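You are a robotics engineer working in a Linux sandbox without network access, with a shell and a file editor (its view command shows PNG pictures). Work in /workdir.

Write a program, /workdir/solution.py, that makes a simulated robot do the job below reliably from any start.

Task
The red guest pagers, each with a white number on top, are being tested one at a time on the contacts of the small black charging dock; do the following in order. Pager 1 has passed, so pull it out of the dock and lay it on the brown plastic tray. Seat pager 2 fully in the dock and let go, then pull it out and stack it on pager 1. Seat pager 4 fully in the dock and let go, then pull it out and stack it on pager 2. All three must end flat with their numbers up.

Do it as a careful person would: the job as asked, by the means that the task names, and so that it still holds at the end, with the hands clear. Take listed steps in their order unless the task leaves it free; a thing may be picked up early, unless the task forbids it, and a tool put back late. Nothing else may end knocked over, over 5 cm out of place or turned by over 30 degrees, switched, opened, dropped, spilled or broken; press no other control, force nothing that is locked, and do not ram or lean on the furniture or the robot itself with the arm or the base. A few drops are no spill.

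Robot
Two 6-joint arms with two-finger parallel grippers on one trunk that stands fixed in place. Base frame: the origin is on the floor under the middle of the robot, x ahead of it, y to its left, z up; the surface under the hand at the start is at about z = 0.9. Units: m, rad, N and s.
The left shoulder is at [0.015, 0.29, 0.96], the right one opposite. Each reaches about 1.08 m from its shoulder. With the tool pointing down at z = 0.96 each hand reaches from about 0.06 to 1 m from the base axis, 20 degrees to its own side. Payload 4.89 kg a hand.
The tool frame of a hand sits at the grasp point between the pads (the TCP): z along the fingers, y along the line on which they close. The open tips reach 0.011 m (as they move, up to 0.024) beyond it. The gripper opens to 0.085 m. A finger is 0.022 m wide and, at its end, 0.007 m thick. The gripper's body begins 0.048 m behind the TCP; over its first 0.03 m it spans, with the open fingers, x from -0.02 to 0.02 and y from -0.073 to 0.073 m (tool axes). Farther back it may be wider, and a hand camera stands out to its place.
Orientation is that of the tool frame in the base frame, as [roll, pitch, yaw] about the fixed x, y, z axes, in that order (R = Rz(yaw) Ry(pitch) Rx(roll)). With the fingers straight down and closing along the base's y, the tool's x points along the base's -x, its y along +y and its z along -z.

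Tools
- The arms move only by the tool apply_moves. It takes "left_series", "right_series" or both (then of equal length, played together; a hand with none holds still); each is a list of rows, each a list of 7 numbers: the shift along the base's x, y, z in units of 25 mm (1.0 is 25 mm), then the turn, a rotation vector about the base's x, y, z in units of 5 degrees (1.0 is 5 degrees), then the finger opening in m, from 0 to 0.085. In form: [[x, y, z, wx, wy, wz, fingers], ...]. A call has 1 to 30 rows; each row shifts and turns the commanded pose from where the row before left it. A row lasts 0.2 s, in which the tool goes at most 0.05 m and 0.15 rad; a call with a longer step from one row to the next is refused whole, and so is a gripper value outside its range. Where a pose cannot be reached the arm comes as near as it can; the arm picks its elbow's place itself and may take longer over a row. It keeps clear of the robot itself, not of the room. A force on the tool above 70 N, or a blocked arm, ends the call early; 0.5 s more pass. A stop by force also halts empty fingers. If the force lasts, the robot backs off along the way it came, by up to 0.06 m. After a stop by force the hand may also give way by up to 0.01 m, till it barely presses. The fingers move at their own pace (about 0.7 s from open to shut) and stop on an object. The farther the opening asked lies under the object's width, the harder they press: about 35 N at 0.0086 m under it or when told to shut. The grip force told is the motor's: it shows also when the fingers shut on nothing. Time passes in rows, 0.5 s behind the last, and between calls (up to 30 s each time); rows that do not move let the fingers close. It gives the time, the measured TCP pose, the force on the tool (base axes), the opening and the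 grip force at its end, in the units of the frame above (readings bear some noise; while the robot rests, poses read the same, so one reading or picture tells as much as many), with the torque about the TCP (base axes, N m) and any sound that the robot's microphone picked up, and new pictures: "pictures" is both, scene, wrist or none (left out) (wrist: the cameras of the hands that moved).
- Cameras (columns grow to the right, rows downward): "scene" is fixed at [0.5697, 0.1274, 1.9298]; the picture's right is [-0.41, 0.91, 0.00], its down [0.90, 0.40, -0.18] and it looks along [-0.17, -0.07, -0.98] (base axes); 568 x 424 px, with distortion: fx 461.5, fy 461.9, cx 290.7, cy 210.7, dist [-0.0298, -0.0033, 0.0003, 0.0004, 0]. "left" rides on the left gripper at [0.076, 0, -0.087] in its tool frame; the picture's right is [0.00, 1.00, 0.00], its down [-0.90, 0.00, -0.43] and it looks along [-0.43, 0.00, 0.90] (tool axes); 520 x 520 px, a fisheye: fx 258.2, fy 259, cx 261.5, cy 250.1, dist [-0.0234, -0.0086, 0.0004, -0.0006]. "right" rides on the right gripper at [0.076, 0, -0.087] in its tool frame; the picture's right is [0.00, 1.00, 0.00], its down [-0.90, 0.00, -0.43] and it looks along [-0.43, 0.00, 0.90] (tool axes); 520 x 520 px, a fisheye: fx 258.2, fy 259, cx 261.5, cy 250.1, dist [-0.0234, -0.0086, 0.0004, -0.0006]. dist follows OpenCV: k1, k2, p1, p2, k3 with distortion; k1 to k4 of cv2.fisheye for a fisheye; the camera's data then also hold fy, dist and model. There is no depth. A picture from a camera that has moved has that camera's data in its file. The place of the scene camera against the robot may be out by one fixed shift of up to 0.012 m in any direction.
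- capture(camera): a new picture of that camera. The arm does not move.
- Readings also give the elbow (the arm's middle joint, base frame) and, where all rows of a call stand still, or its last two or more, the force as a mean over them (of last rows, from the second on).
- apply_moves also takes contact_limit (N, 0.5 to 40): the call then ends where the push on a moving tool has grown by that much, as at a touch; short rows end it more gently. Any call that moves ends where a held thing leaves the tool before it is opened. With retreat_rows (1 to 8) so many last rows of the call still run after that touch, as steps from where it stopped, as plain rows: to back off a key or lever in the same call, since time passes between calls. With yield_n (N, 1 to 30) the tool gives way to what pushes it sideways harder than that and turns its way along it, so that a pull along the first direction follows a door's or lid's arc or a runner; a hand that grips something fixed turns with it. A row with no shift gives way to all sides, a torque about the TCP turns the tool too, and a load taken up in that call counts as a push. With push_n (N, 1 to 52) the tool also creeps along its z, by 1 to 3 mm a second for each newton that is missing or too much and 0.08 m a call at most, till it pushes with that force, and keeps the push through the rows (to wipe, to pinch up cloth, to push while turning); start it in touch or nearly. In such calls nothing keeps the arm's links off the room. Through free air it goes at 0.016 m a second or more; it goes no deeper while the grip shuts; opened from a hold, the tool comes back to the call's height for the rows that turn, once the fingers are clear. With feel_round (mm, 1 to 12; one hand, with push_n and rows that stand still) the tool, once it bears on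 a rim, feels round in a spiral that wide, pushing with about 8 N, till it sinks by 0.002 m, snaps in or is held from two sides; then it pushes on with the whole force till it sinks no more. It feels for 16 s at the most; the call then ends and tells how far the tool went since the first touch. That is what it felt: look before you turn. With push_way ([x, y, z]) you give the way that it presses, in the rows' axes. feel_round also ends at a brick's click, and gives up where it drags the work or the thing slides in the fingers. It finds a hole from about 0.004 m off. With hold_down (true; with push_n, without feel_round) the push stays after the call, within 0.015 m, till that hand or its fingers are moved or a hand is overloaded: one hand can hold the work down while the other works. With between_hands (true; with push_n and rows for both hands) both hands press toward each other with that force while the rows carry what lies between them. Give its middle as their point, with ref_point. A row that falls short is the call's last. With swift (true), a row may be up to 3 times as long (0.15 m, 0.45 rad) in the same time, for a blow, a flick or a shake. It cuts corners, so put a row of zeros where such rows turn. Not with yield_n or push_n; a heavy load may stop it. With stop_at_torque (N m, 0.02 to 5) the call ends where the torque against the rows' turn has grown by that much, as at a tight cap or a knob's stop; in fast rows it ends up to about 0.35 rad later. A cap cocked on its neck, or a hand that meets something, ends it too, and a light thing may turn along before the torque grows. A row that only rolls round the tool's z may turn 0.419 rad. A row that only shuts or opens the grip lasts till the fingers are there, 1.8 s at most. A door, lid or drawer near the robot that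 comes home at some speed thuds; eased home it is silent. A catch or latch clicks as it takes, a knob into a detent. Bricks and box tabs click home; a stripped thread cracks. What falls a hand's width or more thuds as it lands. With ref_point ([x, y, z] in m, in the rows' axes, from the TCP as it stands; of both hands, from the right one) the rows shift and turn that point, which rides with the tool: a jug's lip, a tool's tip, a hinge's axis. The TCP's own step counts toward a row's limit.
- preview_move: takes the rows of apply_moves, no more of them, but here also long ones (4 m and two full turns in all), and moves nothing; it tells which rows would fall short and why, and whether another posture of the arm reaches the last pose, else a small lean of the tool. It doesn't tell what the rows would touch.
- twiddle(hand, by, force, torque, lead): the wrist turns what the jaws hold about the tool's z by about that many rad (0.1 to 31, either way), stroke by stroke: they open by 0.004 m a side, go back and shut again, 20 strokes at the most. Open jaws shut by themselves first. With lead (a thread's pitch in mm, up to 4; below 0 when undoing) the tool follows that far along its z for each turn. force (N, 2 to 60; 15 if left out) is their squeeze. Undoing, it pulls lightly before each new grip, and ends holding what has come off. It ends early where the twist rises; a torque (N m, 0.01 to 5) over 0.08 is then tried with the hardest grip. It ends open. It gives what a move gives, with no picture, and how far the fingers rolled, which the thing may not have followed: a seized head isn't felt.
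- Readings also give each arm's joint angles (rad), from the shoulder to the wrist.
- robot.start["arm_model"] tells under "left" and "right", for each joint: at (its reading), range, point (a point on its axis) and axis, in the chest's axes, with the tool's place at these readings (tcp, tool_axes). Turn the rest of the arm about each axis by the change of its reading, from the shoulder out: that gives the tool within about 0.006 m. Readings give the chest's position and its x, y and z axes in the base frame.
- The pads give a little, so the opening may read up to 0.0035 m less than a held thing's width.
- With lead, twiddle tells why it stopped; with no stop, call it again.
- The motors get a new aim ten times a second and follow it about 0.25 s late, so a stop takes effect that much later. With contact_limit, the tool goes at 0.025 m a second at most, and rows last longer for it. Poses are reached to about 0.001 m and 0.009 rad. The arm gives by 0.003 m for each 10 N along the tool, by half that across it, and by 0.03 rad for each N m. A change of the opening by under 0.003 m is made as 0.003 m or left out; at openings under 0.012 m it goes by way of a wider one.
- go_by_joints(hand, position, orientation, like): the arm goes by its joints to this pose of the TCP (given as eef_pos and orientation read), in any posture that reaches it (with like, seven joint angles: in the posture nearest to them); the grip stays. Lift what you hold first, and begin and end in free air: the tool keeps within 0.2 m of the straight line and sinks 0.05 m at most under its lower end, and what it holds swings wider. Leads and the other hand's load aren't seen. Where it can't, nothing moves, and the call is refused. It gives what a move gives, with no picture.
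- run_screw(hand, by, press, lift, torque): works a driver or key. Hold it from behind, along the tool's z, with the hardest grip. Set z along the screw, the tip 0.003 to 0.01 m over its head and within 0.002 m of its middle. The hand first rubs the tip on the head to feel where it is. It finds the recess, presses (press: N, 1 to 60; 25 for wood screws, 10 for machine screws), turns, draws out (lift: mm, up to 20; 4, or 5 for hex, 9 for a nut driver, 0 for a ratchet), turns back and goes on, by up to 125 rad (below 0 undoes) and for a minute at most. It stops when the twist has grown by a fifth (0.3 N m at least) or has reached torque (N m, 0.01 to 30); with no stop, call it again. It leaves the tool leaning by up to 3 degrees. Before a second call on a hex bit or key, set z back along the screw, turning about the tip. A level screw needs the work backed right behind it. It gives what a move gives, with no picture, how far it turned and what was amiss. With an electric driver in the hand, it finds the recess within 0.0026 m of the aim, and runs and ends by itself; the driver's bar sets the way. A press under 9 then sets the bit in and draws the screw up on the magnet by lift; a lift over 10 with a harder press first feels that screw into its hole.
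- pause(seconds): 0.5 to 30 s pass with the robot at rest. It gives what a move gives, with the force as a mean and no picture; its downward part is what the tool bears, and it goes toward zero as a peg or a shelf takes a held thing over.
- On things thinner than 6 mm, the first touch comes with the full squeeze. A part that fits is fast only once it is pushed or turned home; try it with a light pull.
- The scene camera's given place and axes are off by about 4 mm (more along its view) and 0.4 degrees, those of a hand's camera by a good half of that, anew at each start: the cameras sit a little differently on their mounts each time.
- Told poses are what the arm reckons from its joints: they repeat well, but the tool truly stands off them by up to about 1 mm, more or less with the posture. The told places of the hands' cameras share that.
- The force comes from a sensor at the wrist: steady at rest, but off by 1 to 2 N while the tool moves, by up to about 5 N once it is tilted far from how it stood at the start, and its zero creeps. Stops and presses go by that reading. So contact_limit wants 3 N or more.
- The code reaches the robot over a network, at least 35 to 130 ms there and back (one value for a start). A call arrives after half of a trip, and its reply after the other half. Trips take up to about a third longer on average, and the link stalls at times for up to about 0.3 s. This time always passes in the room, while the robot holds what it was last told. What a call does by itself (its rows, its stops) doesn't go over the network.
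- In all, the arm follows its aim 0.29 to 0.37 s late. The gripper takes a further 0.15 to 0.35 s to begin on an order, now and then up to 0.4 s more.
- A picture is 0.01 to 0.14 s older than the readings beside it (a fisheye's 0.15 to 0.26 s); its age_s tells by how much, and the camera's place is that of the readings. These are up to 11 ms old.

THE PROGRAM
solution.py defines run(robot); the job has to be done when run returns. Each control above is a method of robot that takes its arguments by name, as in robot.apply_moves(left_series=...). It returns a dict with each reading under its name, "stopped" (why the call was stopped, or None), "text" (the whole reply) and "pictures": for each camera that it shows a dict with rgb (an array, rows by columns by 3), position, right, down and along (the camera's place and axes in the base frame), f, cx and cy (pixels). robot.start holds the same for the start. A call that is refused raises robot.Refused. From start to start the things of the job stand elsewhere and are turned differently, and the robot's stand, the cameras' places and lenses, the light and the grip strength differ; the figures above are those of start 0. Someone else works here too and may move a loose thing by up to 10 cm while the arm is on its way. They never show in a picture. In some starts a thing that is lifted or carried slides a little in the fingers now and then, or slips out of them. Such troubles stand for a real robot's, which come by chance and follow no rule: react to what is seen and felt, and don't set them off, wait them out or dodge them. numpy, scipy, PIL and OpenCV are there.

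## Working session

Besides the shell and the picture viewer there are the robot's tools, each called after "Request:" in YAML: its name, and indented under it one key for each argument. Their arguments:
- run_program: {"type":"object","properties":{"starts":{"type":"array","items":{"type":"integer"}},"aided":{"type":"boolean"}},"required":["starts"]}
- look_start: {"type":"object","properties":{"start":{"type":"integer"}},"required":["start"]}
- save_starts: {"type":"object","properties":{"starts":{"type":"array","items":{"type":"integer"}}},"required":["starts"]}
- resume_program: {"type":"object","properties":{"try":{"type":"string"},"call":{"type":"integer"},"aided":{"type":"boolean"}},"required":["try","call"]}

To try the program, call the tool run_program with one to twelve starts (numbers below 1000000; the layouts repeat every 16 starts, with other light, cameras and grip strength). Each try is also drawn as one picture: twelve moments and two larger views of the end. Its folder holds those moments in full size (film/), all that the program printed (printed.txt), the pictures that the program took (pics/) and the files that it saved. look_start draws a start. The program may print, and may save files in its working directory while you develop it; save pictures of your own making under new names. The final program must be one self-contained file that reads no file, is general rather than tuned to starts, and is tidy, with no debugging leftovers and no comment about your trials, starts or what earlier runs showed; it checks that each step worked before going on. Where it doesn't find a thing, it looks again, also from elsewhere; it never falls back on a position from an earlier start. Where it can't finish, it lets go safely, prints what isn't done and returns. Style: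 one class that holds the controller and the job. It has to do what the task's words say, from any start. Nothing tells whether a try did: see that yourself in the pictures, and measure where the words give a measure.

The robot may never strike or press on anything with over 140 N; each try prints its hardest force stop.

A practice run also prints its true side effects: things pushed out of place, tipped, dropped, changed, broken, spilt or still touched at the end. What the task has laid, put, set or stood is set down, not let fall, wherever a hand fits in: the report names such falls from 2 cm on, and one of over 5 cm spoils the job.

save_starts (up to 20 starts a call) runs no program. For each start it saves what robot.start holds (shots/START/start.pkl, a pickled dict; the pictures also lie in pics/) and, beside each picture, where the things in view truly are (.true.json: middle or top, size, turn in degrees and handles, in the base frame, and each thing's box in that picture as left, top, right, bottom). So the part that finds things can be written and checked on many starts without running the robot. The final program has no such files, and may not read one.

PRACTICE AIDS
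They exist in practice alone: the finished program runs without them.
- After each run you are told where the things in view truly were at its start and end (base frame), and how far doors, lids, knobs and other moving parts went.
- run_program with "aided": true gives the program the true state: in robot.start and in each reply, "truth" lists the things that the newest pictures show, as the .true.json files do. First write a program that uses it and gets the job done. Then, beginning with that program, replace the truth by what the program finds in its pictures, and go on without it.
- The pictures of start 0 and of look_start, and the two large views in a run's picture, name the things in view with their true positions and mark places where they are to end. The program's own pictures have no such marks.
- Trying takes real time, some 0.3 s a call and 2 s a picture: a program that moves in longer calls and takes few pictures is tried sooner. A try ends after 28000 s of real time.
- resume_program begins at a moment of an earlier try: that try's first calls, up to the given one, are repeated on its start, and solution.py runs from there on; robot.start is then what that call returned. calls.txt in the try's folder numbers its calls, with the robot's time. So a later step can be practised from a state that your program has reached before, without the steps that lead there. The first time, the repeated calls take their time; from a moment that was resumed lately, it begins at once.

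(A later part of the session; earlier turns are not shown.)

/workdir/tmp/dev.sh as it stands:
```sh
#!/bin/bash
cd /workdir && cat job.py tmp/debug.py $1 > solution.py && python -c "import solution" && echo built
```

```bash
cd /workdir && sed -n 480,940p job.py
```

```text
        if best[1] is not None:
            self.tray = best[1]
        return best[1] is not None

    def on_tray(self, pose, margin):
        """Whether a pager's footprint lies on the tray's floor."""
        corners = place(np.linalg.inv(self.tray) @ pose, PAGER_POINTS)[:, :2]
        return np.all(np.abs(corners) <= TRAY_INNER / 2 - margin)

    def stroke_seeds(self, view, number, near):
        """Level poses at which the picture resembles the number."""
        grid = near[:2, 3] + np.moveaxis(np.mgrid[-100:101, -100:101] / 1000, 0, -1)
        seeds = []
        for z in self.level + THICK * np.array([1, 1.7, 2.4, 3.1]):
            red = np.clip(self.from_above(view, grid, z)[0] @ np.float32([1, -2, 1]), 0, 90)
            for yaw in np.radians(np.arange(0, 360, 10)):
                stencil = np.full((45, 45), 255, np.uint8)
                cv2.fillPoly(stencil, [np.int32(16 * (22 + np.array(o) @ turn(z=-yaw)[:2, :2][:, ::-1]))
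                                       for o in DIGITS[number]], 0, cv2.LINE_AA, 4)
                score = cv2.matchTemplate(red, np.float32(stencil), cv2.TM_CCOEFF_NORMED)
                i, j = np.unravel_index(score.argmax(), score.shape)
                seeds.append((score[i, j], flat(*grid[i + 22, j + 22], z - THICK / 2, yaw)))
        return [pose for score, pose in sorted(seeds, key=lambda s: -s[0])[:4] if score > 0.45]

    def refine(self, views, pose, others, number=None, reaches=(0.012, 0.007)):
        """Fits a pager from a rough pose and reads it; the score grows with both."""
        pose, share = self.fit(views, pose, LEVEL, reaches, number, others)
        pose, share = self.fit(views, pose, ANY_WAY, (*reaches, .004, .002, .0015), number, others)
        number, pose, match = self.read_number(views, pose) if share > 0.2 else (None, pose, 0.0)
        if number:
            pose, share = self.fit(views, pose, ANY_WAY, (.002, .0015, .001), number, others)
            match = max(self.stroke_match(view, number, pose) for view in views)
        if share + match < 1.0:
            number, match = None, 0.0
        lowest = place(pose, PAGER_SHAPE)[:, 2].min() - self.level
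        possible = -0.008 < lowest < 4 * THICK and share > 0.2
        return SimpleNamespace(pose=pose, number=number, score=(share + match) * possible)

    def seeds(self, views, near, wanted):
        """Rough poses to fit a pager from, the likeliest first, with its number and the reaches."""
        number, pose, _ = self.read_number(views, near)
        if number:
            yield pose, number, (0.004,)
        yield near, None, (0.006, 0.004)
        patches = [p for p in self.red_patches(views[-1], self.other_pagers(wanted)) if beside(p, near) < 0.08]
        for patch in patches:
            yield patch, None, (0.012, 0.007)
        for view in views[::-1]:
            for pose in self.stroke_seeds(view, wanted, near):
                yield self.fit([view], pose, ON_PLANE, (.003, .002), wanted)[0], wanted, (.008, .006)
        for patch, yaw in product(patches, np.radians(np.arange(0, 180, 30))):
            centre = shift(*patch[:2, 3], self.level + WIDE / 2)
            yield centre @ turn(z=yaw) @ turn(x=np.pi / 2), None, (0.02, 0.014, 0.007)

    def recognise(self, views, near, wanted):
        """The wanted or an unread pager around a place, however it lies, or None; notes other ones."""
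        best = SimpleNamespace(score=0.5, pose=None)
        for pose, number, reaches in self.seeds(views, near, wanted):
            result = self.refine(views, pose, self.other_pagers(wanted), number, reaches)
            if result.score <= min(best.score, READ) or self.is_known(views, result, wanted):
                continue
            if result.number not in (None, wanted):
                if result.score > READ and result.number != self.held:
                    self.pagers[result.number] = self.rested(views, result, self.other_pagers(result.number))
                    self.read_close.add(result.number)
            elif result.score > best.score and beside(result.pose, near) < 0.1:
                best = result
                if best.score > (1.6 if best.number else 0.92):
                    break
        if best.pose is None:
            return None
        best.pose = self.rested(views, best, self.other_pagers(wanted))
        return best

    def is_known(self, views, result, wanted):
        """Whether a fit only shows another pager, one that is known and still lies as it did."""
        for number, pose in self.pagers.items():
            if number in (wanted, self.held) or (number == result.number and number not in self.read_close):
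                continue
            if apart(pose, result.pose) < 0.018 and result.score < 1.4:
                return True
            if number == result.number or all(in_line(view.eye, pose, result.pose) for view in views):
                rest = [other for other in self.other_pagers(wanted) if other is not pose]
                known = self.refine(views, pose, rest, number, (0.004,))
                if known.number == number and known.score > result.score - 0.25:
                    return True
        return False

    def rested(self, views, result, others):
        """A fitted pose made exact if the pager lies flat on the counter, tray, dock or a stack."""
        pose, number = result.pose, result.number
        if abs(pose[2, 2]) < np.cos(np.radians(6)):
            return pose
        upright = pose if pose[2, 2] > 0 else pose @ turn(x=np.pi)
        level, _ = self.fit(views, flat(*pose[:3, 3], yaw_of(upright)), LEVEL, (.002, .0015, .001),
                            number, others)
        floor = self.level + THICK / 2
        if self.dock is not None and beside(level, self.dock) < 0.01:
            floor += DOCK_FLOOR
        elif self.on_tray(level, -0.012):
            floor += TRAY_FLOOR
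        z = floor + THICK * max(0, round((level[2, 3] - floor) / THICK))
        if abs(level[2, 3] - z) < 0.0035:
            ray = level[:3, 3] - np.mean([view.eye for view in views], 0)
            level[:3, 3] += ray * (z - level[2, 3]) / ray[2]
        return level if pose[2, 2] > 0 else level @ turn(x=np.pi)

    def other_pagers(self, number):
        return [pose for other, pose in self.pagers.items() if other not in (number, self.held)]

    def lamp_lit(self, view, dock):
        spots = np.array(list(product((-0.001, 0, 0.001), (-0.001, 0, 0.001), (0,))))
        lamp, twin = (np.median(self.sample(view.rgb[..., 0], self.project(view, place(dock, p + spots))))
                      for p in DOCK_LAMPS)
        return lamp > 150 and lamp > 1.6 * twin

    # ---- What is in the way

    def carve(self, view):
        """Counts for each voxel the views that see it, and those that see something light through it."""
        cells = GRID[::2, ::2]
        points = np.array([np.dstack([cells, np.full(cells.shape[:2], self.level + z)]) for z in LAYERS])
        shown = self.visible(view, points)
        bright = self.sample(view.rgb.max(-1), self.project(view, points))
        if shown[0].any():
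            limit = np.clip(0.5 * np.median(bright[0][shown[0]]), 55, 90)
            self.views_of_voxel += shown
            self.views_through_voxel += shown & (bright > limit)

    def clutter(self):
        """Heights over the counter of the dark things that stand on it."""
        solid = self.views_through_voxel < 0.3 * self.views_of_voxel
        heights = (solid * (LAYERS[:, None, None] + 0.005)).max(0) * solid[:2].any(0)
        heights = cv2.morphologyEx(heights, cv2.MORPH_OPEN, np.ones((3, 3)))
        heights = np.kron(heights, np.ones((2, 2)))
        heights[np.linalg.norm(GRID - self.dock[:2, 3], axis=-1) < 0.1] = 0
        return heights

    def terrain(self, without=None):
        """Two maps of heights in the base frame: the job's own things, and the clutter."""
        known = np.full(GRID.shape[:2], self.level)
        boxes = [(self.dock, DOCK_WIDE, DOCK_WIDE, DOCK_HIGH),
                 (self.tray @ shift(z=TRAY_HIGH / 2 - TRAY_FLOOR), *TRAY_OUTER, TRAY_HIGH)]
        boxes += [(pose, WIDE, WIDE, THICK) for pose in self.other_pagers(without) + self.patches]
        for pose, *size in boxes:
            steps = [np.linspace(-s / 2, s / 2, int(s / 0.003) + 2) for s in size]
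            points = place(pose, np.stack(np.meshgrid(*steps), -1).reshape(-1, 3))
            np.maximum.at(known, self.cells(points), points[:, 2])
        return known, self.level + self.clutter() * (known == self.level)

    @staticmethod
    def cells(points):
        index = np.round((points[..., :2] - GRID[0, 0]) / CELL).astype(int)
        return tuple(np.moveaxis(np.clip(index, 0, np.array(GRID.shape[:2]) - 1), -1, 0))

    def depth_in(self, heights, points):
        return np.max(heights[self.cells(points)] - points[..., 2])

    def mark_out(self, pagers):
        """Marks the counter between the job's things, and the work area outside which anything may stand."""
        def hull(points):
            corners = cv2.convexHull(np.int32(self.cells(np.vstack(points))[::-1]).T.copy())
            return cv2.fillConvexPoly(np.zeros(GRID.shape[:2], np.uint8), corners, 1) > 0

        self.counter = hull([pose[:3, 3] for pose in [self.tray, *pagers]])
        square = np.array(list(product((-1, 1), (-1, 1), (0,))))
        area = hull([place(self.tray, square * [*TRAY_OUTER / 2, 0]), square * [0, 0.4, 0],
                     self.dock[:3, 3] + square * [0.12, 0.25, 0]]
                    + [pose[:3, 3] + 0.1 * square for pose in pagers])
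        self.outside = distance_transform_edt(~area & (GRID[..., 0] > self.tray[0, 3] - 0.1)) * CELL

    def trespass(self, points):
        """How far the low ones of these points lie outside the work area."""
        return np.max(self.outside[self.cells(points)] * (points[..., 2] < self.level + 0.28))

    # ---- What an arm can reach

    def arm_geometry(self, hand):
        model = self.robot.start["arm_model"][hand]
        point, axis = np.array(model["point"]), np.array(model["axis"])

        def across(a, b):
            return np.linalg.norm(np.cross(point[b] - point[a], axis[1]))

        return SimpleNamespace(
            base=point[0] + self.robot.start["chest position"], length=across(1, 3) + across(3, 4),
            offset=abs((point[5] - point[0]) @ axis[1]), link=abs((point[6] - point[5]) @ axis[5]),
            hand=abs((model["tcp"] - point[5]) @ axis[6]))

    def reach(self, hand, tool):
        """The length of arm left over at a pose (below 0: out of reach), and the wrist's joints."""
        arm = self.arms[hand]
        wrist = tool[:3, 3] - arm.hand * tool[:3, 2]
        way = wrist - arm.base
        distance = np.hypot(way[0], way[1])
        if distance < 2 * arm.offset:
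            return -1.0, None
        heading = np.arctan2(way[1], way[0]) + SIDE[hand] * np.arcsin(arm.offset / distance)
        normal = np.array([-np.sin(heading), np.cos(heading), 0])
        link = np.cross(tool[:3, 2], normal)
        if np.linalg.norm(link) < 0.5:
            return -1.0, None
        link /= np.linalg.norm(link)
        if link @ tool[:3, 0] > np.cos(np.radians(30)) or abs(swing_and_yaw(tool)[2]) > 2.9:
            return -1.0, None
        forearm_end = wrist - arm.link * link + SIDE[hand] * arm.offset * normal
        return arm.length - np.linalg.norm(forearm_end - arm.base), np.array([wrist, forearm_end])

    def pose_cost(self, hand, tool, terrain):
        """Infinite out of reach; else it grows near the end of the reach and near other things."""
        spare, joints = self.reach(hand, tool)
        if spare < 0.004:
            return np.inf
        points = np.vstack([place(tool, HAND_POINTS), *(joint + JOINT_POINTS for joint in joints)])
        known, clutter = (max(0, self.depth_in(heights, points)) for heights in terrain)
        return 150 * max(0, 0.02 - spare) + 2500 * known + 200 * clutter + 500 * self.trespass(points)

    # ---- Moving

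    def tool(self, hand=None):
        hand = hand or self.hand
        pose = shift(*self.reading[f"{hand}_eef_pos"])
        pose[:3, :3] = Rotation.from_euler("xyz", self.reading[f"{hand}_orientation"]).as_matrix()
        return pose

    def move(self, poses, hand=None, step=0.03, touch=None):
        """Goes straight from pose to pose; False if the arm was stopped or fell short."""
        hand = hand or self.hand
        rows, last = [], self.aim[hand]
        for pose in poses:
            way = pose[:3, 3] - last[:3, 3]
            spin = Rotation.from_matrix(pose[:3, :3] @ last[:3, :3].T).as_rotvec()
            count = int(max(np.linalg.norm(way) / step, np.linalg.norm(spin) / 0.13)) + 1
            rows += [[*way / count / 0.025, *np.degrees(spin) / count / 5, self.fingers[hand]]] * count
            last = pose
        rows += [[0] * 6 + [self.fingers[hand]]] * (0 if touch else 2)
        limit = {"contact_limit": touch} if touch else {}
        for k in range(0, len(rows), 30):
            self.reading = self.robot.apply_moves(**{f"{hand}_series": rows[k:k + 30]}, **limit)
            if self.reading["stopped"]:
                break
        tool = self.tool(hand)
        arrived = not self.reading["stopped"] and apart(tool, last) < 0.004 \
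            and angle_between(tool, last) < 0.04
        self.aim[hand] = last if arrived else tool
        return arrived

    def set_fingers(self, opening):
        self.fingers[self.hand] = opening
        self.reading = self.robot.apply_moves(**{f"{self.hand}_series": [[0] * 6 + [opening]] * 2})

    def holds(self):
        return abs(self.reading[f"{self.hand}_opening"] - WIDE) < 0.005 \
            and self.reading[f"{self.hand}_grasp_force"] > 8

    def room_to_slide(self):
        """The room to leave under a held pager, which may slide down as far as the fingers overlap it."""
        return 0.01 + np.clip(THICK / 2 + TIP_SHUT - abs(self.grasp[2, 3]), SHALLOW, DEEP)

    def route(self, start, end, terrain):
        """The corners of a short way that avoids tall things and, with a load, all things."""
        heights = np.maximum(*terrain) - self.level
        tall = distance_transform_edt(terrain[1] < self.level + 0.055) * CELL
        cost = 1 + 60 * np.clip((0.11 - tall) / 0.04, 0, 2)
        if self.held is not None:
            low = distance_transform_edt(heights < TRAY_HIGH + 0.004) * CELL
            cost += 5 * np.clip((0.07 - low) / 0.025, 0, 1)
            cost += 5 * np.clip(distance_transform_edt(~self.counter) * CELL / 0.03, 0, 2)
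        lower, upper = np.minimum(start, end) - 0.12, np.maximum(start, end) + [0.01, 0.12]
        nodes = [p for p in product(*[np.arange(a, b, 0.03) for a, b in zip(lower, upper)])
                 if self.reach(self.hand, pointing_down(*p, self.level + 0.1))[0] > 0.01]
        nodes = np.array([start, end] + nodes)
        ways = nodes[None] - nodes[:, None]
        legs = sum(cost[self.cells(nodes[:, None] + t * ways)] for t in (np.arange(20) + 0.5) / 20)
        lengths = np.linalg.norm(ways, axis=-1)
        legs = lengths * legs / 20 + 0.02 * (lengths > 0)
        total = legs[0][:, None] + legs + legs[1][None]
        first, second = np.unravel_index(total.argmin(), total.shape)
        return nodes[[0, first, second, 1]]

    def travel(self, goal):
        """Takes the working hand to a pose: round tall things and just over low ones."""
        start, terrain = self.aim[self.hand], self.terrain()
        corners = self.route(start[:2, 3], goal[:2, 3], terrain)
        run = np.r_[0, np.cumsum(np.linalg.norm(np.diff(corners, axis=0), axis=1) + 1e-6)]
        angles = swing_and_yaw(start), swing_and_yaw(goal)
        step = 0.035 if self.held is None else 0.025
        count = int(max(run[-1] / (0.9 * step), np.linalg.norm(angles[1] - angles[0]) / 0.12)) + 1
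        body, lowest, room = HAND_POINTS, goal[2, 3], CLEAR
        if self.held is not None:
            body = np.vstack([body, place(np.linalg.inv(self.grasp), PAGER_POINTS)])
            lowest, room = self.level, self.room_to_slide()
        heights = maximum_filter(np.maximum(*terrain), 5)
        poses, needed = [], []
        for t in np.linspace(0, 1, count + 1):
            lean_x, lean_y, yaw = angles[0] + t * (angles[1] - angles[0])
            x, y = (np.interp(t * run[-1], run, c) for c in corners.T)
            z = start[2, 3] + t * (goal[2, 3] - start[2, 3])
            poses.append(shift(x, y, z) @ turn(lean_x, lean_y) @ pointing_down(0, 0, 0, yaw))
            needed.append(max(lowest, z + self.depth_in(heights, place(poses[-1], body)) + room - 0.002))
        for pose, z in zip(poses, maximum_filter1d(needed, 3)):
            while pose[2, 3] < z and self.reach(self.hand, shift(z=0.002) @ pose)[0] > 0.003:
                pose[2, 3] += 0.002
        if poses[0][2, 3] < start[2, 3] + 0.001:
            poses.pop(0)
        strays = max(self.trespass(place(pose, HAND_POINTS)) for pose in poses) > 0.02
        touch = 10 if strays else None
        if poses[-1][2, 3] < goal[2, 3] + 0.01:
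            return self.move(poses[:-1] + [goal], step=step, touch=touch)
        return self.move(poses, step=step, touch=touch) and self.move([goal], touch=6)

    def back_off(self, distance):
        """Draws the tool back along its fingers, as far as the arm reaches."""
        tool = self.aim[self.hand]
        while distance > 0.01 and self.reach(self.hand, tool @ shift(z=-distance))[0] < 0.002:
            distance -= 0.004
        return self.move([tool @ shift(z=-distance)], step=0.015)

    def lookout(self, hand):
        return pointing_down(0.47, 0.18 * SIDE[hand], self.level + 0.32)

    def park(self, hand):
        """Takes a hand up and out to its own side, clear of the work and of the scene camera's view."""
        if hand == self.hand:
            if self.dock is not None:
                self.travel(self.lookout(hand))
            self.hand = None
        x, y, _ = self.aim[hand][:3, 3]
        self.move([pointing_down(x, y, self.level + 0.34),
                   pointing_down(0.3, 0.55 * SIDE[hand], self.level + 0.4)], hand, step=0.045)

    def use(self, hand):
        """Makes this the working hand, with the other one parked."""
        if hand != self.hand:
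            if self.hand:
                self.park(self.hand)
            self.hand = hand
            self.move([self.lookout(hand)], step=0.045)
        if self.dock is not None:
            if hand not in self.dock_by_hand:
                self.dock_by_hand[hand] = self.measure_dock()
            self.dock = self.dock_by_hand[hand]

    # ---- Looking around

    def survey(self):
        """Looks over the counter from one place after another; yields the pagers seen so far."""
        if self.hand:
            self.park(self.hand)
        views = [self.look("scene")]
        self.carve(views[0])
        for hand in HANDS[::-1]:
            self.use(hand)
            for x, y in ((0.0, 0.0), (0.1, -0.12 * SIDE[hand])):
                self.move([shift(x, y, -x) @ self.lookout(hand)])
                views.append(self.look())
                self.find_tray(views)
                yield self.scan(views)

    def first_look(self):
        """Finds the dock by the pager in it, the tray and the other pagers."""
        for camera, picture in self.robot.start["pictures"].items():
            view = self.make_view(camera, picture)
            if camera in HANDS:
                self.carve(view)
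        for hand in HANDS:
            self.park(hand)
        for found in self.survey():
            found = [pager for pager in found if pager.share > 0.5]
            docked = max(found, key=lambda pager: pager.dark, default=None)
            if self.tray is not None and docked and docked.dark > 0.6 and len(found) > len(TO_TEST):
                break
        else:
            if self.tray is None or not docked or docked.dark < 0.4:
                raise RuntimeError("the dock or the tray is nowhere to be seen")
        x, y = docked.pose[:2, 3]
        yaw = least_yaw(docked.pose)
        self.dock = flat(x, y, self.level + DOCK_HIGH / 2, yaw)
        self.note([pager for pager in found if pager is not docked])
        self.pagers[PASSED] = flat(x, y, self.level + DOCK_FLOOR + THICK / 2, yaw)
        self.read_close.add(PASSED)
        self.mark_out([pager.pose for pager in found])
        over_dock = pointing_down(x, y, self.level + 0.085)
        self.use(max(HANDS, key=lambda hand: min(self.reach(hand, over_dock)[0], 0.02) + 0.005 * (hand == self.hand)))

    def note(self, found):
        """Remembers what far views show, but for pagers known to be there already."""
        self.patches = []
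        for pager in sorted(found, key=lambda pager: pager.match):
            if any(beside(pose, pager.pose) < 0.04 for pose in self.pagers.values()):
                continue
            if pager.number and pager.number not in self.read_close:
                self.pagers[pager.number] = pager.pose
            else:
                self.patches.append(pager.pose)

    def sight_dock(self, yaw):
        """A close view of the dock with the hand at this yaw, and the dock's pose in it; or None."""
        for back, up in ((0.0, 0.085), (0.02, 0.1), (0.05, 0.09), (0.08, 0.1), (0.12, 0.1)):
            tool = pointing_down(self.dock[0, 3] - back, self.dock[1, 3], self.level + up, yaw)
            if self.reach(self.hand, tool)[0] < 0.006:
                continue
            self.travel(tool)
            view, pose = self.look(), self.dock
            if not self.dock_by_hand:
                pose, _ = self.fit([view], shift(z=SEATED) @ pose, LEVEL, (0.02, 0.012, 0.007, 0.004))
                pose = shift(z=-SEATED) @ pose
            pose, share = self.fit([view], pose, LEVEL, (.006, .004, .002, .0015, .001), dock=True)
            if share > 0.7 and apart(pose, self.dock) < 0.05:
                return view, pose
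        return None

    def measure_dock(self):
        """The dock's pose. Seeing it with the hand turned two ways also sets the hand's camera right."""
        sightings = [s for s in (self.sight_dock(np.pi / 2), self.sight_dock(0.0)) if s]
        if not sightings:
            if not self.dock_by_hand:
                raise RuntimeError("the dock can't be made out from close by")
            return self.dock
        view, pose = sightings[-1]
        if not self.dock_by_hand:
            self.lamp_works = self.lamp_lit(view, pose)
            self.feel_level(pose)
        rows = [np.c_[np.eye(3, 2), -view.tool[:3, :3]] for view, _ in sightings]
        rows.append(0.1 * np.c_[np.zeros((2, 2)), view.axes[:, :2].T @ view.tool[:3, :3]])
        z = self.level + DOCK_HIGH / 2
        seen = [pose[:3, 3] - [0, 0, z] for _, pose in sightings] + [np.zeros(2)]
        x, y, *error = np.linalg.lstsq(np.vstack(rows), np.concatenate(seen), rcond=None)[0]
        self.mount_error[self.hand] = np.array(error)
        return flat(x, y, z, yaw_of(pose))

    def feel_level(self, dock):
        """Lowers the open fingertips onto the dock's rim to check the counter's height."""
        tool = pointing_down(*dock[:2, 3], dock[2, 3] + DOCK_HIGH / 2 + TIP_OPEN, yaw_of(dock))
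        self.move([shift(z=HOVER) @ tool])
        self.move([shift(z=-0.01) @ tool], step=0.004, touch=4)
        rise = self.tool()[2, 3] - TIP_OPEN - DOCK_HIGH - self.level
        if abs(self.tool()[2, 3] - tool[2, 3]) < 0.008 and abs(rise) > 0.002:
            self.level += rise
            for pose in [self.tray, *self.pagers.values(), *self.patches]:
                pose[2, 3] += rise
        self.back_off(0.04)

    def viewpoint(self, near, views):
        """A hand and a pose from which to look at a pager's face, away from the earlier views."""
        terrain = self.terrain()
        x, y, z = near[:3, 3]
        yaws = least_yaw(near) + np.radians(np.arange(-135, 136, 45))
        best = (np.inf, None, None)
        for hand, yaw, beyond, up in product(HANDS, yaws, (0.045, 0.0, -0.04, -0.065), (0.09, 0.13)):
            tool = pointing_down(x, y, z + up, yaw) @ shift(x=-beyond)
            eye = place(tool, CAMERA)
            cost = self.pose_cost(hand, shift(z=-0.015) @ tool, terrain) + 12 * (hand != self.hand) \
                + abs(yaw) + 40 * up + 30 * abs(beyond - 0.045) * (len(views) < 2) \
                + 40 * max(0, 0.6 - abs(facing(near, eye))) \
                + sum(150 * max(0, 0.1 - np.linalg.norm((eye - view.eye)[:2])) for view in views)
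            if cost < best[0] and self.reach(hand, tool)[0] > 0.004:
                best = (cost, hand, tool)
        return best[1:]

    def examine(self, near, wanted):
```

```bash
cd /workdir && sed -n 940,1408p job.py
```

```text
    def examine(self, near, wanted):
        """Looks closely at a place until the pager there is read; True if it is the wanted one."""
        expected = self.pagers.get(wanted) if wanted in self.read_close else None
        views, best = [], None
        for _ in range(5):
            hand, tool = self.viewpoint(near, views)
            if hand is None:
                break
            self.use(hand)
            self.travel(tool)
            views.append(self.look())
            result = self.recognise(views[-3:], near, wanted)
            if len(views) > 1 and (result is None or result.score < READ):
                alone = self.recognise(views[-1:], near, wanted)
                if result is None or (alone and alone.score >= READ):
                    result = alone
            if result is None:
                patches = self.red_patches(views[-1], self.other_pagers(wanted))
                if all(beside(patch, near) > 0.06 for patch in patches):
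                    break
                continue
            if expected is not None and not result.number and result.score > 0.7 \
                    and apart(result.pose, expected) < 0.008 and tilt_of(expected) < 0.1 < result.pose[2, 2]:
                result.number, result.pose, result.score = wanted, turned_like(result.pose, expected), READ
            if best is None or result.score > best.score - 0.25:
                best, near = result, result.pose
            if best.score >= READ and (tilt_of(near) < 1e-3 or len(views) > 1):
                break
        self.patches = [pose for pose in self.patches if beside(pose, near) > 0.05]
        seen_face = max((facing(best.pose, view.eye) for view in views), key=abs) if best else 0
        if best and (best.number or (best.score > FITTED and abs(seen_face) > 0.45)):
            bare_face_seen = not best.number and seen_face > 0
            self.pagers[wanted] = best.pose @ turn(x=np.pi * bare_face_seen)
            self.read_close.add(wanted)
        elif wanted in self.pagers and not (wanted in self.set_down and self.lying_on(wanted)):
            del self.pagers[wanted]
            self.read_close.discard(wanted)
        if wanted not in self.pagers and views:
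            for patch in self.red_patches(views[-1], self.other_pagers(wanted) + self.patches):
                if 0.05 < beside(patch, near) < 0.25:
                    self.patches.insert(0, patch)
        return wanted in self.pagers

    def lying_on(self, number):
        """The pagers that lie on this one or lean on it."""
        pager = self.pagers[number]
        return [other for other, pose in self.pagers.items() if number in self.read_close
                and beside(pose, pager) < WIDE and pose[2, 3] > pager[2, 3] + 0.006 and other != self.held]

    def find(self, number):
        """Fixes a pager's pose: where it was last, at other red patches, then after a new survey."""
        if number in self.pagers and self.examine(self.pagers[number], number):
            return
        surveys = self.survey()
        while True:
            for _ in range(6):
                near = self.pagers.get(number, self.patches[0] if self.patches else None)
                if near is not None and self.examine(near, number):
                    return
            found = next(surveys, None)
            if found is None:
                raise RuntimeError(f"pager {number} is nowhere to be seen")
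            self.pagers = {n: pose for n, pose in self.pagers.items() if n in self.set_down}
            self.read_close &= self.set_down
            self.note(found)

    # ---- Choosing grasps and places

    @staticmethod
    def grasp_pose(quarter, lean, depth, along):
        """The tool in a pager's frame, its lowest fingertip corner that deep below the nearer face."""
        face = np.sign(np.cos(lean))
        tip = TIP_SHUT * abs(np.cos(lean)) + FINGER * abs(np.sin(lean))
        return quarter @ shift(along, 0, face * (THICK / 2 - depth + tip)) @ turn(y=np.pi + lean)

    def best_goal(self, hand, grasp, goals, terrain):
        """The cheapest of the goals (cost, pager's pose) for a pager held like this."""
        best = (np.inf, None)
        for cost, goal in sorted(goals, key=lambda goal: goal[0]):
            if cost >= best[0]:
                break
            tool = goal @ grasp
            cost += self.pose_cost(hand, tool, terrain) + abs(swing_and_yaw(tool)[2]) \
                + 6 * tilt_of(tool @ turn(y=np.pi))
            if cost < best[0]:
                cost += self.pose_cost(hand, shift(z=HOVER) @ tool, terrain)
                best = min(best, (cost, goal), key=lambda option: option[0])
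        return best

    def plan(self, number, goals, leans):
        """The cheapest hand and grasp for taking a pager to one of the goals."""
        pager, terrain = self.pagers[number], self.terrain(number)
        at_dock = min(apart(pose, self.dock) for pose in (pager, goals[0][1])) < 0.04
        options = []
        for hand, quarter, lean, along in product(HANDS, QUARTERS, np.radians(leans), (0, -.016, .016)):
            for depth in (SHALLOW,) if at_dock and len(leans) < 9 else (DEEP, SHALLOW):
                grasp = self.grasp_pose(quarter, lean, depth, along)
                tool = pager @ grasp
                if tool[2, 2] > -0.5 or place(np.linalg.inv(grasp), PAGER_POINTS)[:, 2].min() < PALM:
                    continue
                cost = self.pose_cost(hand, tool, terrain) + 4 * (hand != self.hand) + 250 * abs(along) \
                    + self.pose_cost(hand, tool @ shift(z=-HOVER), terrain) + 20 * abs(np.sin(lean)) \
                    + abs(swing_and_yaw(tool)[2]) + 6 * tilt_of(tool @ turn(y=np.pi)) \
                    + (2 + 20 * abs(np.sin(lean))) * (depth == SHALLOW) \
                    + sum(6 for miss in self.missed if apart(tool, miss) < 0.015 and angle_between(tool, miss) < 0.4)
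                options.append((cost, hand, grasp))
        best = SimpleNamespace(cost=np.inf, hand=self.hand, grasp=None)
        for cost, hand, grasp in sorted(options, key=lambda option: option[0]):
            if cost >= best.cost:
                break
            cost += self.best_goal(hand, grasp, goals, terrain)[0]
            if cost < best.cost:
                best = SimpleNamespace(cost=cost, hand=hand, grasp=grasp)
        return best

    def dock_goals(self):
        return [(0, self.dock @ shift(z=SEATED) @ quarter) for quarter in QUARTERS]

    def tray_goals(self):
        """Places on the tray, the middle first, and those at which one hand reaches a full stack."""
        goals = []
        for u, v in product(np.arange(-3, 4) * 0.02, np.arange(-1, 2) * 0.015):
            pose = self.tray @ shift(u, v, THICK / 2)
            top = pointing_down(*pose[:2, 3], pose[2, 3] + len(TO_TEST) * THICK + 2 * HOVER)
            spare = max(min(self.reach(hand, tool)[0] for tool in
                            (top, pointing_down(*self.dock[:2, 3], self.level + 0.075))) for hand in HANDS)
            if all(beside(pose, other) > 0.1 for other in self.other_pagers(PASSED)):
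                cost = 40 * abs(u) + 120 * abs(v) + 300 * np.clip(0.012 - spare, 0, 0.03)
                goals += [(cost, pose @ quarter) for quarter in QUARTERS]
        return goals

    def stack_goals(self, below):
        return [(0, self.pagers[below] @ shift(z=THICK) @ quarter) for quarter in QUARTERS]

    def spare_goals(self, number):
        """Free places on the counter that both hands reach; a pager gets a quarter turn toward number up."""
        pager = self.pagers[number]
        room = distance_transform_edt(np.maximum(*self.terrain(number)) < self.level + 0.003) * CELL
        room = np.minimum(room, 0.04 + distance_transform_edt(self.counter) * CELL)
        spots = sorted((15 * np.linalg.norm(spot - pager[:2, 3]) + 200 * max(0, 0.1 - r), *spot)
                       for spot, r in zip(GRID[::6, ::6].reshape(-1, 2), room[::6, ::6].ravel())
                       if r > 0.06 and all(self.reach(hand, pointing_down(*spot, self.level + 0.1))[0] > 0.02
                                           for hand in HANDS))[:3]
        stages = [[shift(z=THICK / 2)], [shift(z=WIDE / 2) @ turn(x=np.pi / 2) @ q for q in QUARTERS],
                  [shift(z=THICK / 2) @ turn(x=np.pi)]]
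        stage = int(pager[2, 2] < 0.5) + int(pager[2, 2] < -0.5)
        rests = [(0, rest) for rest in stages[max(0, stage - 1)]]
        if stage and all(np.linalg.norm(spot[1:] - pager[:2, 3]) > 0.07 for spot in spots):
            rests += [(24, rest) for rest in stages[stage]]
        goals = [(cost + extra, flat(x, y, self.level, yaw) @ rest) for cost, x, y in spots
                 for yaw in np.radians(np.arange(0, 360, 30)) for extra, rest in rests]
        return [(cost + 4 * max(0, goal[0, 2]), goal) for cost, goal in goals]

    # ---- Taking and putting

    def check_grasp(self, view):
        """Measures how the pager sits in the fingers; False if it isn't seen there."""
        expected = view.tool @ np.linalg.inv(self.grasp)
        others = [pose for pose in self.other_pagers(self.held) if apart(pose, expected) < 0.2]
        axis, results = view.tool[:3, 1], []
        for slide, pitch in ((0, 0), (0.008, 0), (0.008, 0.25), (0.008, -0.25), (0.014, 0.35), (0.014, -0.35)):
            seed = shift(*expected[:3, 3] - [0, 0, slide]) @ turn(*pitch * axis) @ shift(*-expected[:3, 3]) @ expected
            number, turned, _ = self.read_number([view], seed)
            results.append(self.refine([view], turned, others, number, (0.004,) if number else (0.008, 0.006)))
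            if results[-1].score > (1.6 if results[-1].number else 0.9):
                break
        best = max(results, key=lambda result: result.score)
        if best.score < FITTED or best.number not in (None, self.held) or apart(best.pose, expected) > 0.03:
            return False
        pose = turned_like(best.pose, expected)
        pitch = Rotation.from_matrix(pose[:3, :3] @ expected[:3, :3].T).as_rotvec() @ axis
        pitch *= abs(pitch) > np.radians(4)
        pose[:3, :3] = (turn(*pitch * axis) @ expected)[:3, :3]
        self.grasp = np.linalg.inv(pose) @ view.tool
        return True

    def still_there(self, number):
        """Looks whether a pager lies as it did, and updates its pose."""
        pager, view = self.pagers[number], self.look()
        if tilt_of(pager) > 1e-3:
            seen, share = self.fit([view], pager, ON_PLANE, (.004, .002, .0015), others=self.other_pagers(number))
            if share > 0.45 and apart(seen, pager) < 0.004:
                return True
        result = self.recognise([view], pager, number)
        if result is None:
            return False
        if result.score < (READ if result.number else 0.75):
            return True
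        seen = turned_like(result.pose, pager)
        moved = apart(seen, pager) > 0.008 or angle_between(seen, pager) > 0.15
        if moved or max(tilt_of(pager), tilt_of(seen)) < 1e-3:
            self.pagers[number] = seen
        return not moved

    def take(self, number, grasp):
        """Grips a pager and lifts it; False if it has moved or isn't held afterwards."""
        pager = self.pagers[number]
        self.missed.append(pager @ grasp)
        if not self.travel(pager @ grasp @ shift(z=-HOVER)):
            return False
        if not self.still_there(number):
            return False
        pager = self.pagers[number]
        tool = pager @ grasp
        self.move([tool @ shift(z=-0.014), tool], step=0.005, touch=5)
        if apart(self.tool(), tool) < 0.004:
            self.set_fingers(SHUT)
            if self.holds():
                self.held, self.grasp = number, grasp
                self.set_down.discard(number)
                if self.check_grasp(self.look()) and apart(self.grasp, grasp) < 0.008:
                    self.missed = []
                    foot = place(pager, PAGER_POINTS)[:, 2].min()
                    lift = max(self.room_to_slide(), self.level + DOCK_HIGH + CLEAR - foot)
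                    self.move([shift(z=lift) @ tool], step=0.01)
                    return self.still_held()
        self.let_go()
        return False

    def still_held(self):
        """Keeps track of the held pager; if it has fallen, clears the hand and forgets how it lies."""
        pager = self.pagers[self.held] = self.tool() @ np.linalg.inv(self.grasp)
        if self.holds():
            return True
        print(f"Pager {self.held} slipped out of the fingers.")
        under = self.terrain()[0][self.cells(place(pager, PAGER_POINTS))].max()
        self.pagers[self.held] = flat(*pager[:2, 3], under + THICK / 2, yaw_of(pager))
        self.read_close.discard(self.held)
        self.held = None
        self.back_off(0.03)
        self.set_fingers(OPEN)
        return False

    def let_go(self):
        self.held = None
        self.set_fingers(OPEN)
        self.back_off(0.045)

    def carry(self, goal):
        """Carries the held pager to a pose of its own; False if it fell or didn't get there."""
        self.travel(goal @ self.grasp)
        return self.still_held() and apart(self.pagers[self.held], goal) < 0.006

    def put(self, goal, rim=0.0):
        """Lowers the held pager onto its goal by touch and lets go; False if it doesn't get there."""
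        over = rim + self.room_to_slide()
        for _ in range(3):
            if not self.carry(shift(z=over) @ goal):
                return False
            grasp = self.grasp
            self.check_grasp(self.look())
            if self.reach(self.hand, shift(z=over) @ goal @ self.grasp)[0] < 0.002:
                self.grasp = grasp
            tool = goal @ self.grasp
            self.move([shift(z=over - 0.002) @ tool], step=0.01)
            for force in (5, 9):
                if self.holds():
                    self.move([shift(z=-0.01) @ tool], step=0.004, touch=force)
                if self.tool()[2, 3] < tool[2, 3] + 0.004:
                    break
            if not self.still_held():
                return False
            touched = bool(self.reading["stopped"])
            if touched and self.tool()[2, 3] < tool[2, 3] + 0.006:
                self.pagers[self.held] = goal
                self.set_down.add(self.held)
                self.let_go()
                return True
            self.move([shift(z=over) @ tool], step=0.01)
            if not touched:
                break
        if self.held is not None:
            self.still_held()
        return False

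    def put_aside(self):
        """Lays the held pager on a free place, or else lowers it where it is."""
        number = self.held
        goal = self.best_goal(self.hand, self.grasp, self.spare_goals(number), self.terrain())[1]
        if goal is None or not self.put(goal):
            if self.held is not None:
                self.move([shift(z=-0.15) @ self.aim[self.hand]], step=0.005, touch=5)
                if self.still_held():
                    self.let_go()
        self.set_down.discard(number)
        self.read_close.discard(number)

    def fetch(self, number, goals):
        """Takes a pager such that it can go to a goal; lays it aside first where that isn't possible."""
        leans = (0, -5, 5, -10, 10)
        if number in self.pagers and self.pagers[number][2, 2] > 0.9 and goals():
            self.use(self.plan(number, goals(), leans).hand)
        self.find(number)
        if not goals():
            return False
        plan = self.plan(number, goals(), leans)
        if plan.cost > 30:
            spare = self.spare_goals(number)
            detour = self.plan(number, spare, range(-180, 180, 10)) if spare else None
            if detour and detour.cost + 12 < plan.cost:
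                self.use(detour.hand)
                if self.take(number, detour.grasp):
                    self.put_aside()
                return False
        if plan.grasp is None:
            raise RuntimeError(f"no hand can take pager {number} where it has to go")
        self.use(plan.hand)
        return self.take(number, plan.grasp)

    def deliver(self, goals, rim=0.0):
        pager = self.pagers[self.held]
        goals = [(cost + 3 * angle_between(goal, pager), goal) for cost, goal in goals]
        goal = self.best_goal(self.hand, self.grasp, goals, self.terrain())[1]
        return goal is not None and self.put(goal, rim)

    def halt_before(self, goals):
        """Carries the pager to beside a goal and checks the grasp; gives the view from there, or None."""
        terrain, options = self.terrain(), []
        for cost, goal in goals:
            tool = goal @ self.grasp
            ahead = tool[:3, 0] * [1, 1, 0] / np.linalg.norm(tool[:2, 0])
            halt = shift(*-0.09 * ahead) @ goal
            halt[2, 3] = self.level + DOCK_HIGH + CLEAR + THICK / 2
            cost += self.best_goal(self.hand, self.grasp, [(0, goal)], terrain)[0] \
                + self.pose_cost(self.hand, halt @ self.grasp, terrain) \
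                + 12 * apart(halt, self.pagers[self.held]) + 15 * (halt[0, 3] < goal[0, 3] - 0.04)
            options.append((cost, halt))
        cost, halt = min(options, key=lambda option: option[0], default=(np.inf, None))
        if cost == np.inf or not self.carry(halt):
            return None
        view = self.look()
        self.check_grasp(view)
        return view

    # ---- The job

    def is_seated(self, number):
        """Looks whether the pager lies flat on the dock's floor, and whether the lamp agrees."""
        seated = self.dock_goals()[0][1]
        tool = pointing_down(*seated[:2, 3], seated[2, 3] + 0.0215 + HOVER, yaw_of(self.dock))
        if angle_between(self.aim[self.hand], tool) > 0.3:
            self.travel(tool)
        self.robot.pause(seconds=1.0)
        view = self.look()
        result = self.recognise([view], self.pagers[number], number)
        if result is None:
            return False
        self.pagers[number] = result.pose
        if self.lamp_works:
            return self.lamp_lit(view, self.dock) and apart(result.pose, seated) < 0.009
        return abs(result.pose[2, 3] - seated[2, 3]) < 0.003 and apart(result.pose, seated) < 0.007

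    def seat(self, number):
        for _ in range(14):
            if self.fetch(number, self.dock_goals):
                if self.deliver(self.dock_goals(), DOCK_HIGH - DOCK_FLOOR) and self.is_seated(number):
                    return
                if self.held is not None:
                    self.put_aside()
        raise RuntimeError(f"pager {number} doesn't go into the dock")

    def in_place(self, number, below):
        """Whether a pager was set down, number up, on the tray or squarely on the one below."""
        if number not in self.set_down or number not in self.pagers or tilt_of(self.pagers[number]) > 0.1:
            return False
        pager = self.pagers[number]
        if below is None:
            return self.on_tray(pager, -0.004) and abs(pager[2, 3] - self.tray[2, 3] - THICK / 2) < 0.005
        way = (pager - self.pagers[below])[:3, 3]
        return np.linalg.norm(way[:2]) < 0.009 and abs(way[2] - THICK) < 0.005

    def look_at_tray(self, view):
        return self.find_tray([view, self.look("scene")])

    def lay_on_tray(self):
        for _ in range(3):
            tray = self.tray
            view = self.halt_before(self.tray_goals())
            if view is None or not self.look_at_tray(view):
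                return False
            if apart(tray, self.tray) < 0.03:
                return self.deliver(self.tray_goals(), TRAY_HIGH - TRAY_FLOOR) and self.look_at_tray(self.look())
        return False

    def lay_on_stack(self, lower):
        """Looks at the stack's top from beside it, then lays the held pager on it."""
        below = lower[-1]
        for _ in range(3):
            top = self.pagers[below]
            view = self.halt_before(self.stack_goals(below))
            result = view and self.recognise([view], top, below)
            if result is None or result.score < FITTED:
                return False
            self.pagers[below] = result.pose
            moved = apart(result.pose, top) > 0.012
            if moved:
                self.look_at_tray(view)
            if self.next_move(lower):
                return False
            if not moved:
                return self.deliver(self.stack_goals(below))
        return False

    def next_move(self, numbers):
        """The next pager to move for this stack and the pagers to go under it (None: it goes aside)."""
        for k, number in enumerate(numbers):
            below = numbers[k - 1] if k else None
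            if self.in_place(number, below):
                continue
            for later in (n for n in numbers[:k:-1] if n in self.pagers):
                pose = self.pagers[later]
                on_it = number in self.pagers and later in self.lying_on(number)
                if on_it or (beside(pose, self.pagers[below]) < 0.085 if k else self.on_tray(pose, -0.03)):
                    return later, None
            return number, numbers[:k]
        return None

    def stack(self, numbers):
        """Builds or mends the stack of these pagers, the first on the tray."""
        for _ in range(24):
            move = self.next_move(numbers)
            if move is None:
                return
            number, lower = move

            def goals():
                if self.next_move(numbers) != move:
                    return []
                if lower is None:
                    return self.spare_goals(number)
                return self.stack_goals(lower[-1]) if lower else self.tray_goals()

            if not self.fetch(number, goals):
                continue
            if lower is None:
                self.put_aside()
            elif self.lay_on_stack(lower) if lower else self.lay_on_tray():
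                self.find(number)
            elif self.held is not None:
                self.put_aside()
                if lower:
                    self.find(lower[-1])
                self.look_at_tray(self.look())
        raise RuntimeError(f"pager {numbers[-1]} doesn't stay in its place on the tray")

    def run(self):
        stacked = [PASSED]
        steps = [(f"lay pager {PASSED} on the tray", self.stack, list(stacked))]
        for number in TO_TEST:
            stacked.append(number)
            steps += [(f"seat pager {number} in the dock", self.seat, number),
                      (f"stack pager {number} on pager {stacked[-2]}", self.stack, list(stacked))]
        try:
            self.first_look()
            while steps:
                text, action, argument = steps[0]
                action(argument)
                print(f"Done: {text}.")
                steps.pop(0)
        except Exception as trouble:
            print(f"Stopped, because {trouble}. Not done: {'; '.join(step[0] for step in steps)}.")
            if self.held is not None:
                self.put_aside()
        if self.hand:
            self.park(self.hand)


def run(robot):
    PagerJob(robot).run()
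```

```bash
cd /workdir && cp job.py tmp/job_v4.py && tmp/dev.sh tmp/main_inject.py && cat tmp/debug.py && cat tmp/sum.py && cat tmp/lg.sh
```

```text
built


# ======== debug suffix (dev only)
import pickle, time, traceback, copy
LOG = open('log.txt', 'w')
DEPTH = [0]
def log(*a):
    print('  ' * DEPTH[0] + ' '.join(str(x) for x in a), file=LOG, flush=True)
def fmt(x):
    if isinstance(x, np.ndarray) and x.shape == (4, 4):
        if x[2, 2] < -0.3:
            s = np.degrees(swing_and_yaw(x))
            return 'T(%.4f %.4f %.4f y%.0f l%.0f)' % (*x[:3, 3], s[2], np.hypot(s[0], s[1]))
        return 'P(%.4f %.4f %.4f y%.1f t%.1f)' % (*x[:3, 3], np.degrees(yaw_of(x)), np.degrees(tilt_of(x)))
    if isinstance(x, SimpleNamespace):
        if hasattr(x, 'rgb'): return 'view:' + x.camera
        return '{' + ' '.join(f'{k}={fmt(v)}' for k, v in vars(x).items()) + '}'
    if isinstance(x, (list, tuple)):
        return '[' + ', '.join(fmt(v) for v in x[:5]) + (' ..%d' % len(x) if len(x) > 5 else '') + ']'
    if isinstance(x, (float, np.floating)): return '%.3f' % x
    if isinstance(x, np.ndarray): return str(np.round(x, 3).tolist()) if x.size < 12 else 'arr'
    if callable(x): return 'fn'
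    return str(x)
class Proxy:
    def __init__(s, robot):
        s.r = robot; s.start = robot.start; s.Refused = robot.Refused; s.n = 0; s.truth = None; s.t = 0
    def __getattr__(s, name):
        def call(**kw):
            s.n += 1
            r = getattr(s.r, name)(**kw)
            s.t = r.get('t', s.t)
            if name == 'capture':
                s.truth = [t for t in r.get('truth', []) if t['name'] in ('guest pager', 'pager dock', 'order tray')]
                log(f'#{s.n} capture', kw['camera'], [(t['centre'], t['yaw'], t.get('tilt')) for t in s.truth if 'centre' in t and t['name'] == 'guest pager'])
            elif name == 'apply_moves':
                for h in HANDS:
                    if h + '_series' in kw:
                        log(f'#{s.n} t={s.t} {h} rows={len(kw[h + "_series"])} lim={kw.get("contact_limit")} ->', r[h + '_eef_pos'], 'F', r[h + '_ft_force'],
                            'o', r[h + '_opening'], r[h + '_grasp_force'], 'STOP ' + str(r['stopped']) if r['stopped'] else '',
                            [x for x in r['text'].split('\n') if not x.startswith(('t:', 'left', 'right', 'chest'))] or '')
            return r
        return call
class Debug(PagerJob):
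    data = []
    def look(self, camera=None):
        view = super().look(camera)
        self.data.append(dict(call=self.robot.n, cam=view.camera, tool=view.tool, holding=view.holding, truth=self.robot.truth, held=self.held, grasp=self.grasp,
                              mount=dict(self.mount_error), pagers=copy.deepcopy(self.pagers), dock=self.dock, tray=self.tray, hand=self.hand,
                              stack=[f.name for f in traceback.extract_stack()[:-1] if f.name != 'wrapped'][-3:]))
        return view
def wrap(name, enter):
    fn = getattr(Debug, name)
    def wrapped(self, *a, **k):
        t0 = time.process_time()
        if enter:
            log('>', name, *[fmt(x) for x in a if not (isinstance(x, list) and len(x) > 3)]); DEPTH[0] += 1
        try:
            r = fn(self, *a, **k)
        except Exception:
            if name in ('first_look', 'seat', 'stack'): log(traceback.format_exc())
            raise
        finally:
            if enter: DEPTH[0] -= 1
        extra = ''
        if name == 'recognise' and r is not None and self.robot.truth:
            ps = [t for t in self.robot.truth if t['name'] == 'guest pager' and 'centre' in t]
            if ps:
                t = min(ps, key=lambda t: np.linalg.norm(t['centre'] - r.pose[:3, 3]))
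                extra = 'ERR %s yaw %.1f' % (np.round(1000 * (r.pose[:3, 3] - t['centre']), 1), (np.degrees(yaw_of(r.pose)) - t['yaw'] + 45) % 90 - 45)
        if name == 'check_grasp': extra = 'pager in tool ' + fmt(np.linalg.inv(self.grasp)[:3, 3] * 1000) + ' at ' + fmt(self.tool() @ np.linalg.inv(self.grasp))
        if name == 'measure_dock': extra = 'mount %s lamp %s level %.4f' % ((1000 * self.mount_error[self.hand]).round(1), self.lamp_works, self.level)
        if name in ('find_tray',): extra = fmt(self.tray)
        if name == 'first_look': extra = fmt(self.dock) + str({n: fmt(p) for n, p in self.pagers.items()}) + fmt(self.patches)
        if r is not None or extra or not enter:
            log('<', name, fmt(r), extra, '(%.1fs)' % (time.process_time() - t0))
        return r
    setattr(Debug, name, wrapped)
for n_ in 'first_look measure_dock feel_level examine find take put put_aside fetch halt_before is_seated seat lay_on_tray lay_on_stack stack travel park'.split():
    if hasattr(Debug, n_): wrap(n_, True)
for n_ in 'scan find_tray recognise plan check_grasp lamp_lit'.split():
    if hasattr(Debug, n_): wrap(n_, False)
def run(robot):
    job = Debug(Proxy(robot))
    try:
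        MAIN(job)
    except Exception:
        log(traceback.format_exc()); print(traceback.format_exc()[-700:])
    finally:
        pickle.dump(dict(views=job.data, gain=job.gain, seen=job.views_of_voxel, through=job.views_through_voxel, start={k: v for k, v in robot.start.items() if k != 'pictures'}), open('meta.pkl', 'wb'))
        print('time', job.robot.t, 'calls', job.robot.n, 'pics', len(job.data))
def MAIN(job):
    job.run()
# summary of runs: python tmp/sum.py 010
import sys,glob,re
for run in sorted(glob.glob(f'runs/{sys.argv[1]}_start*'),key=lambda r:int(r.split('start')[1])):
    L=open(run+'/log.txt').read().split('\n'); P=open(run+'/printed.txt').read()
    c=lambda k:sum(k in l for l in L)
    errs=[max(abs(float(x)) for x in re.search(r'ERR \[(.*?)\]',l).group(1).split()) for l in L if 'ERR' in l]
    hands=''.join(l.split('park ')[1][0] for l in L if '> park' in l)[2:]
    odd=[l.strip()[:110]+' '+l.split('STOP')[1][-60:] for l in L if 'STOP' in l and 'changed by as much' not in l and 'left the tool' not in l]
    md=[l.strip()[15:95] for l in L if '< measure_dock' in l]
    print(run[5:],'done',P.count('Done'),'slips',P.count('slipped'),'inj',[l.split()[1] for l in L if 'INJECT' in l] or '','takes',c('> take'),'takeF',c('< take False'),'putF',c('< put False'),'aside',c('> put_aside'),'exF',c('< examine False'),'cgF',c('check_grasp False'),'seatF',c('is_seated False'),'travF',c('travel False'),'parks',hands,'maxerr %.1f'%max(errs or [0]),P.strip().split('\n')[-1])
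    if len(sys.argv)>2:
        for x in md: print('    ',x)
    for x in odd: print('    !',x)
#!/bin/bash
# condensed log
grep -E '^ *(> (seat|stack|put_aside|park|take|put )|< (plan|recognise|put |take|lamp|measure_dock|is_seated|check_grasp False|travel False|halt_before False|examine False))|STOP|INJECT|Trace|Error' runs/$1/log.txt | grep -v 'STOP stopped in row .*changed by as much' | sed -E 's/^ +//; s/pose=//; s/number=/n/; s/share=/s/; s/score=[0-9.]*//; s/\([0-9.]+s\)//; s/np.float64//g' | cut -c1-${2:-150}
```

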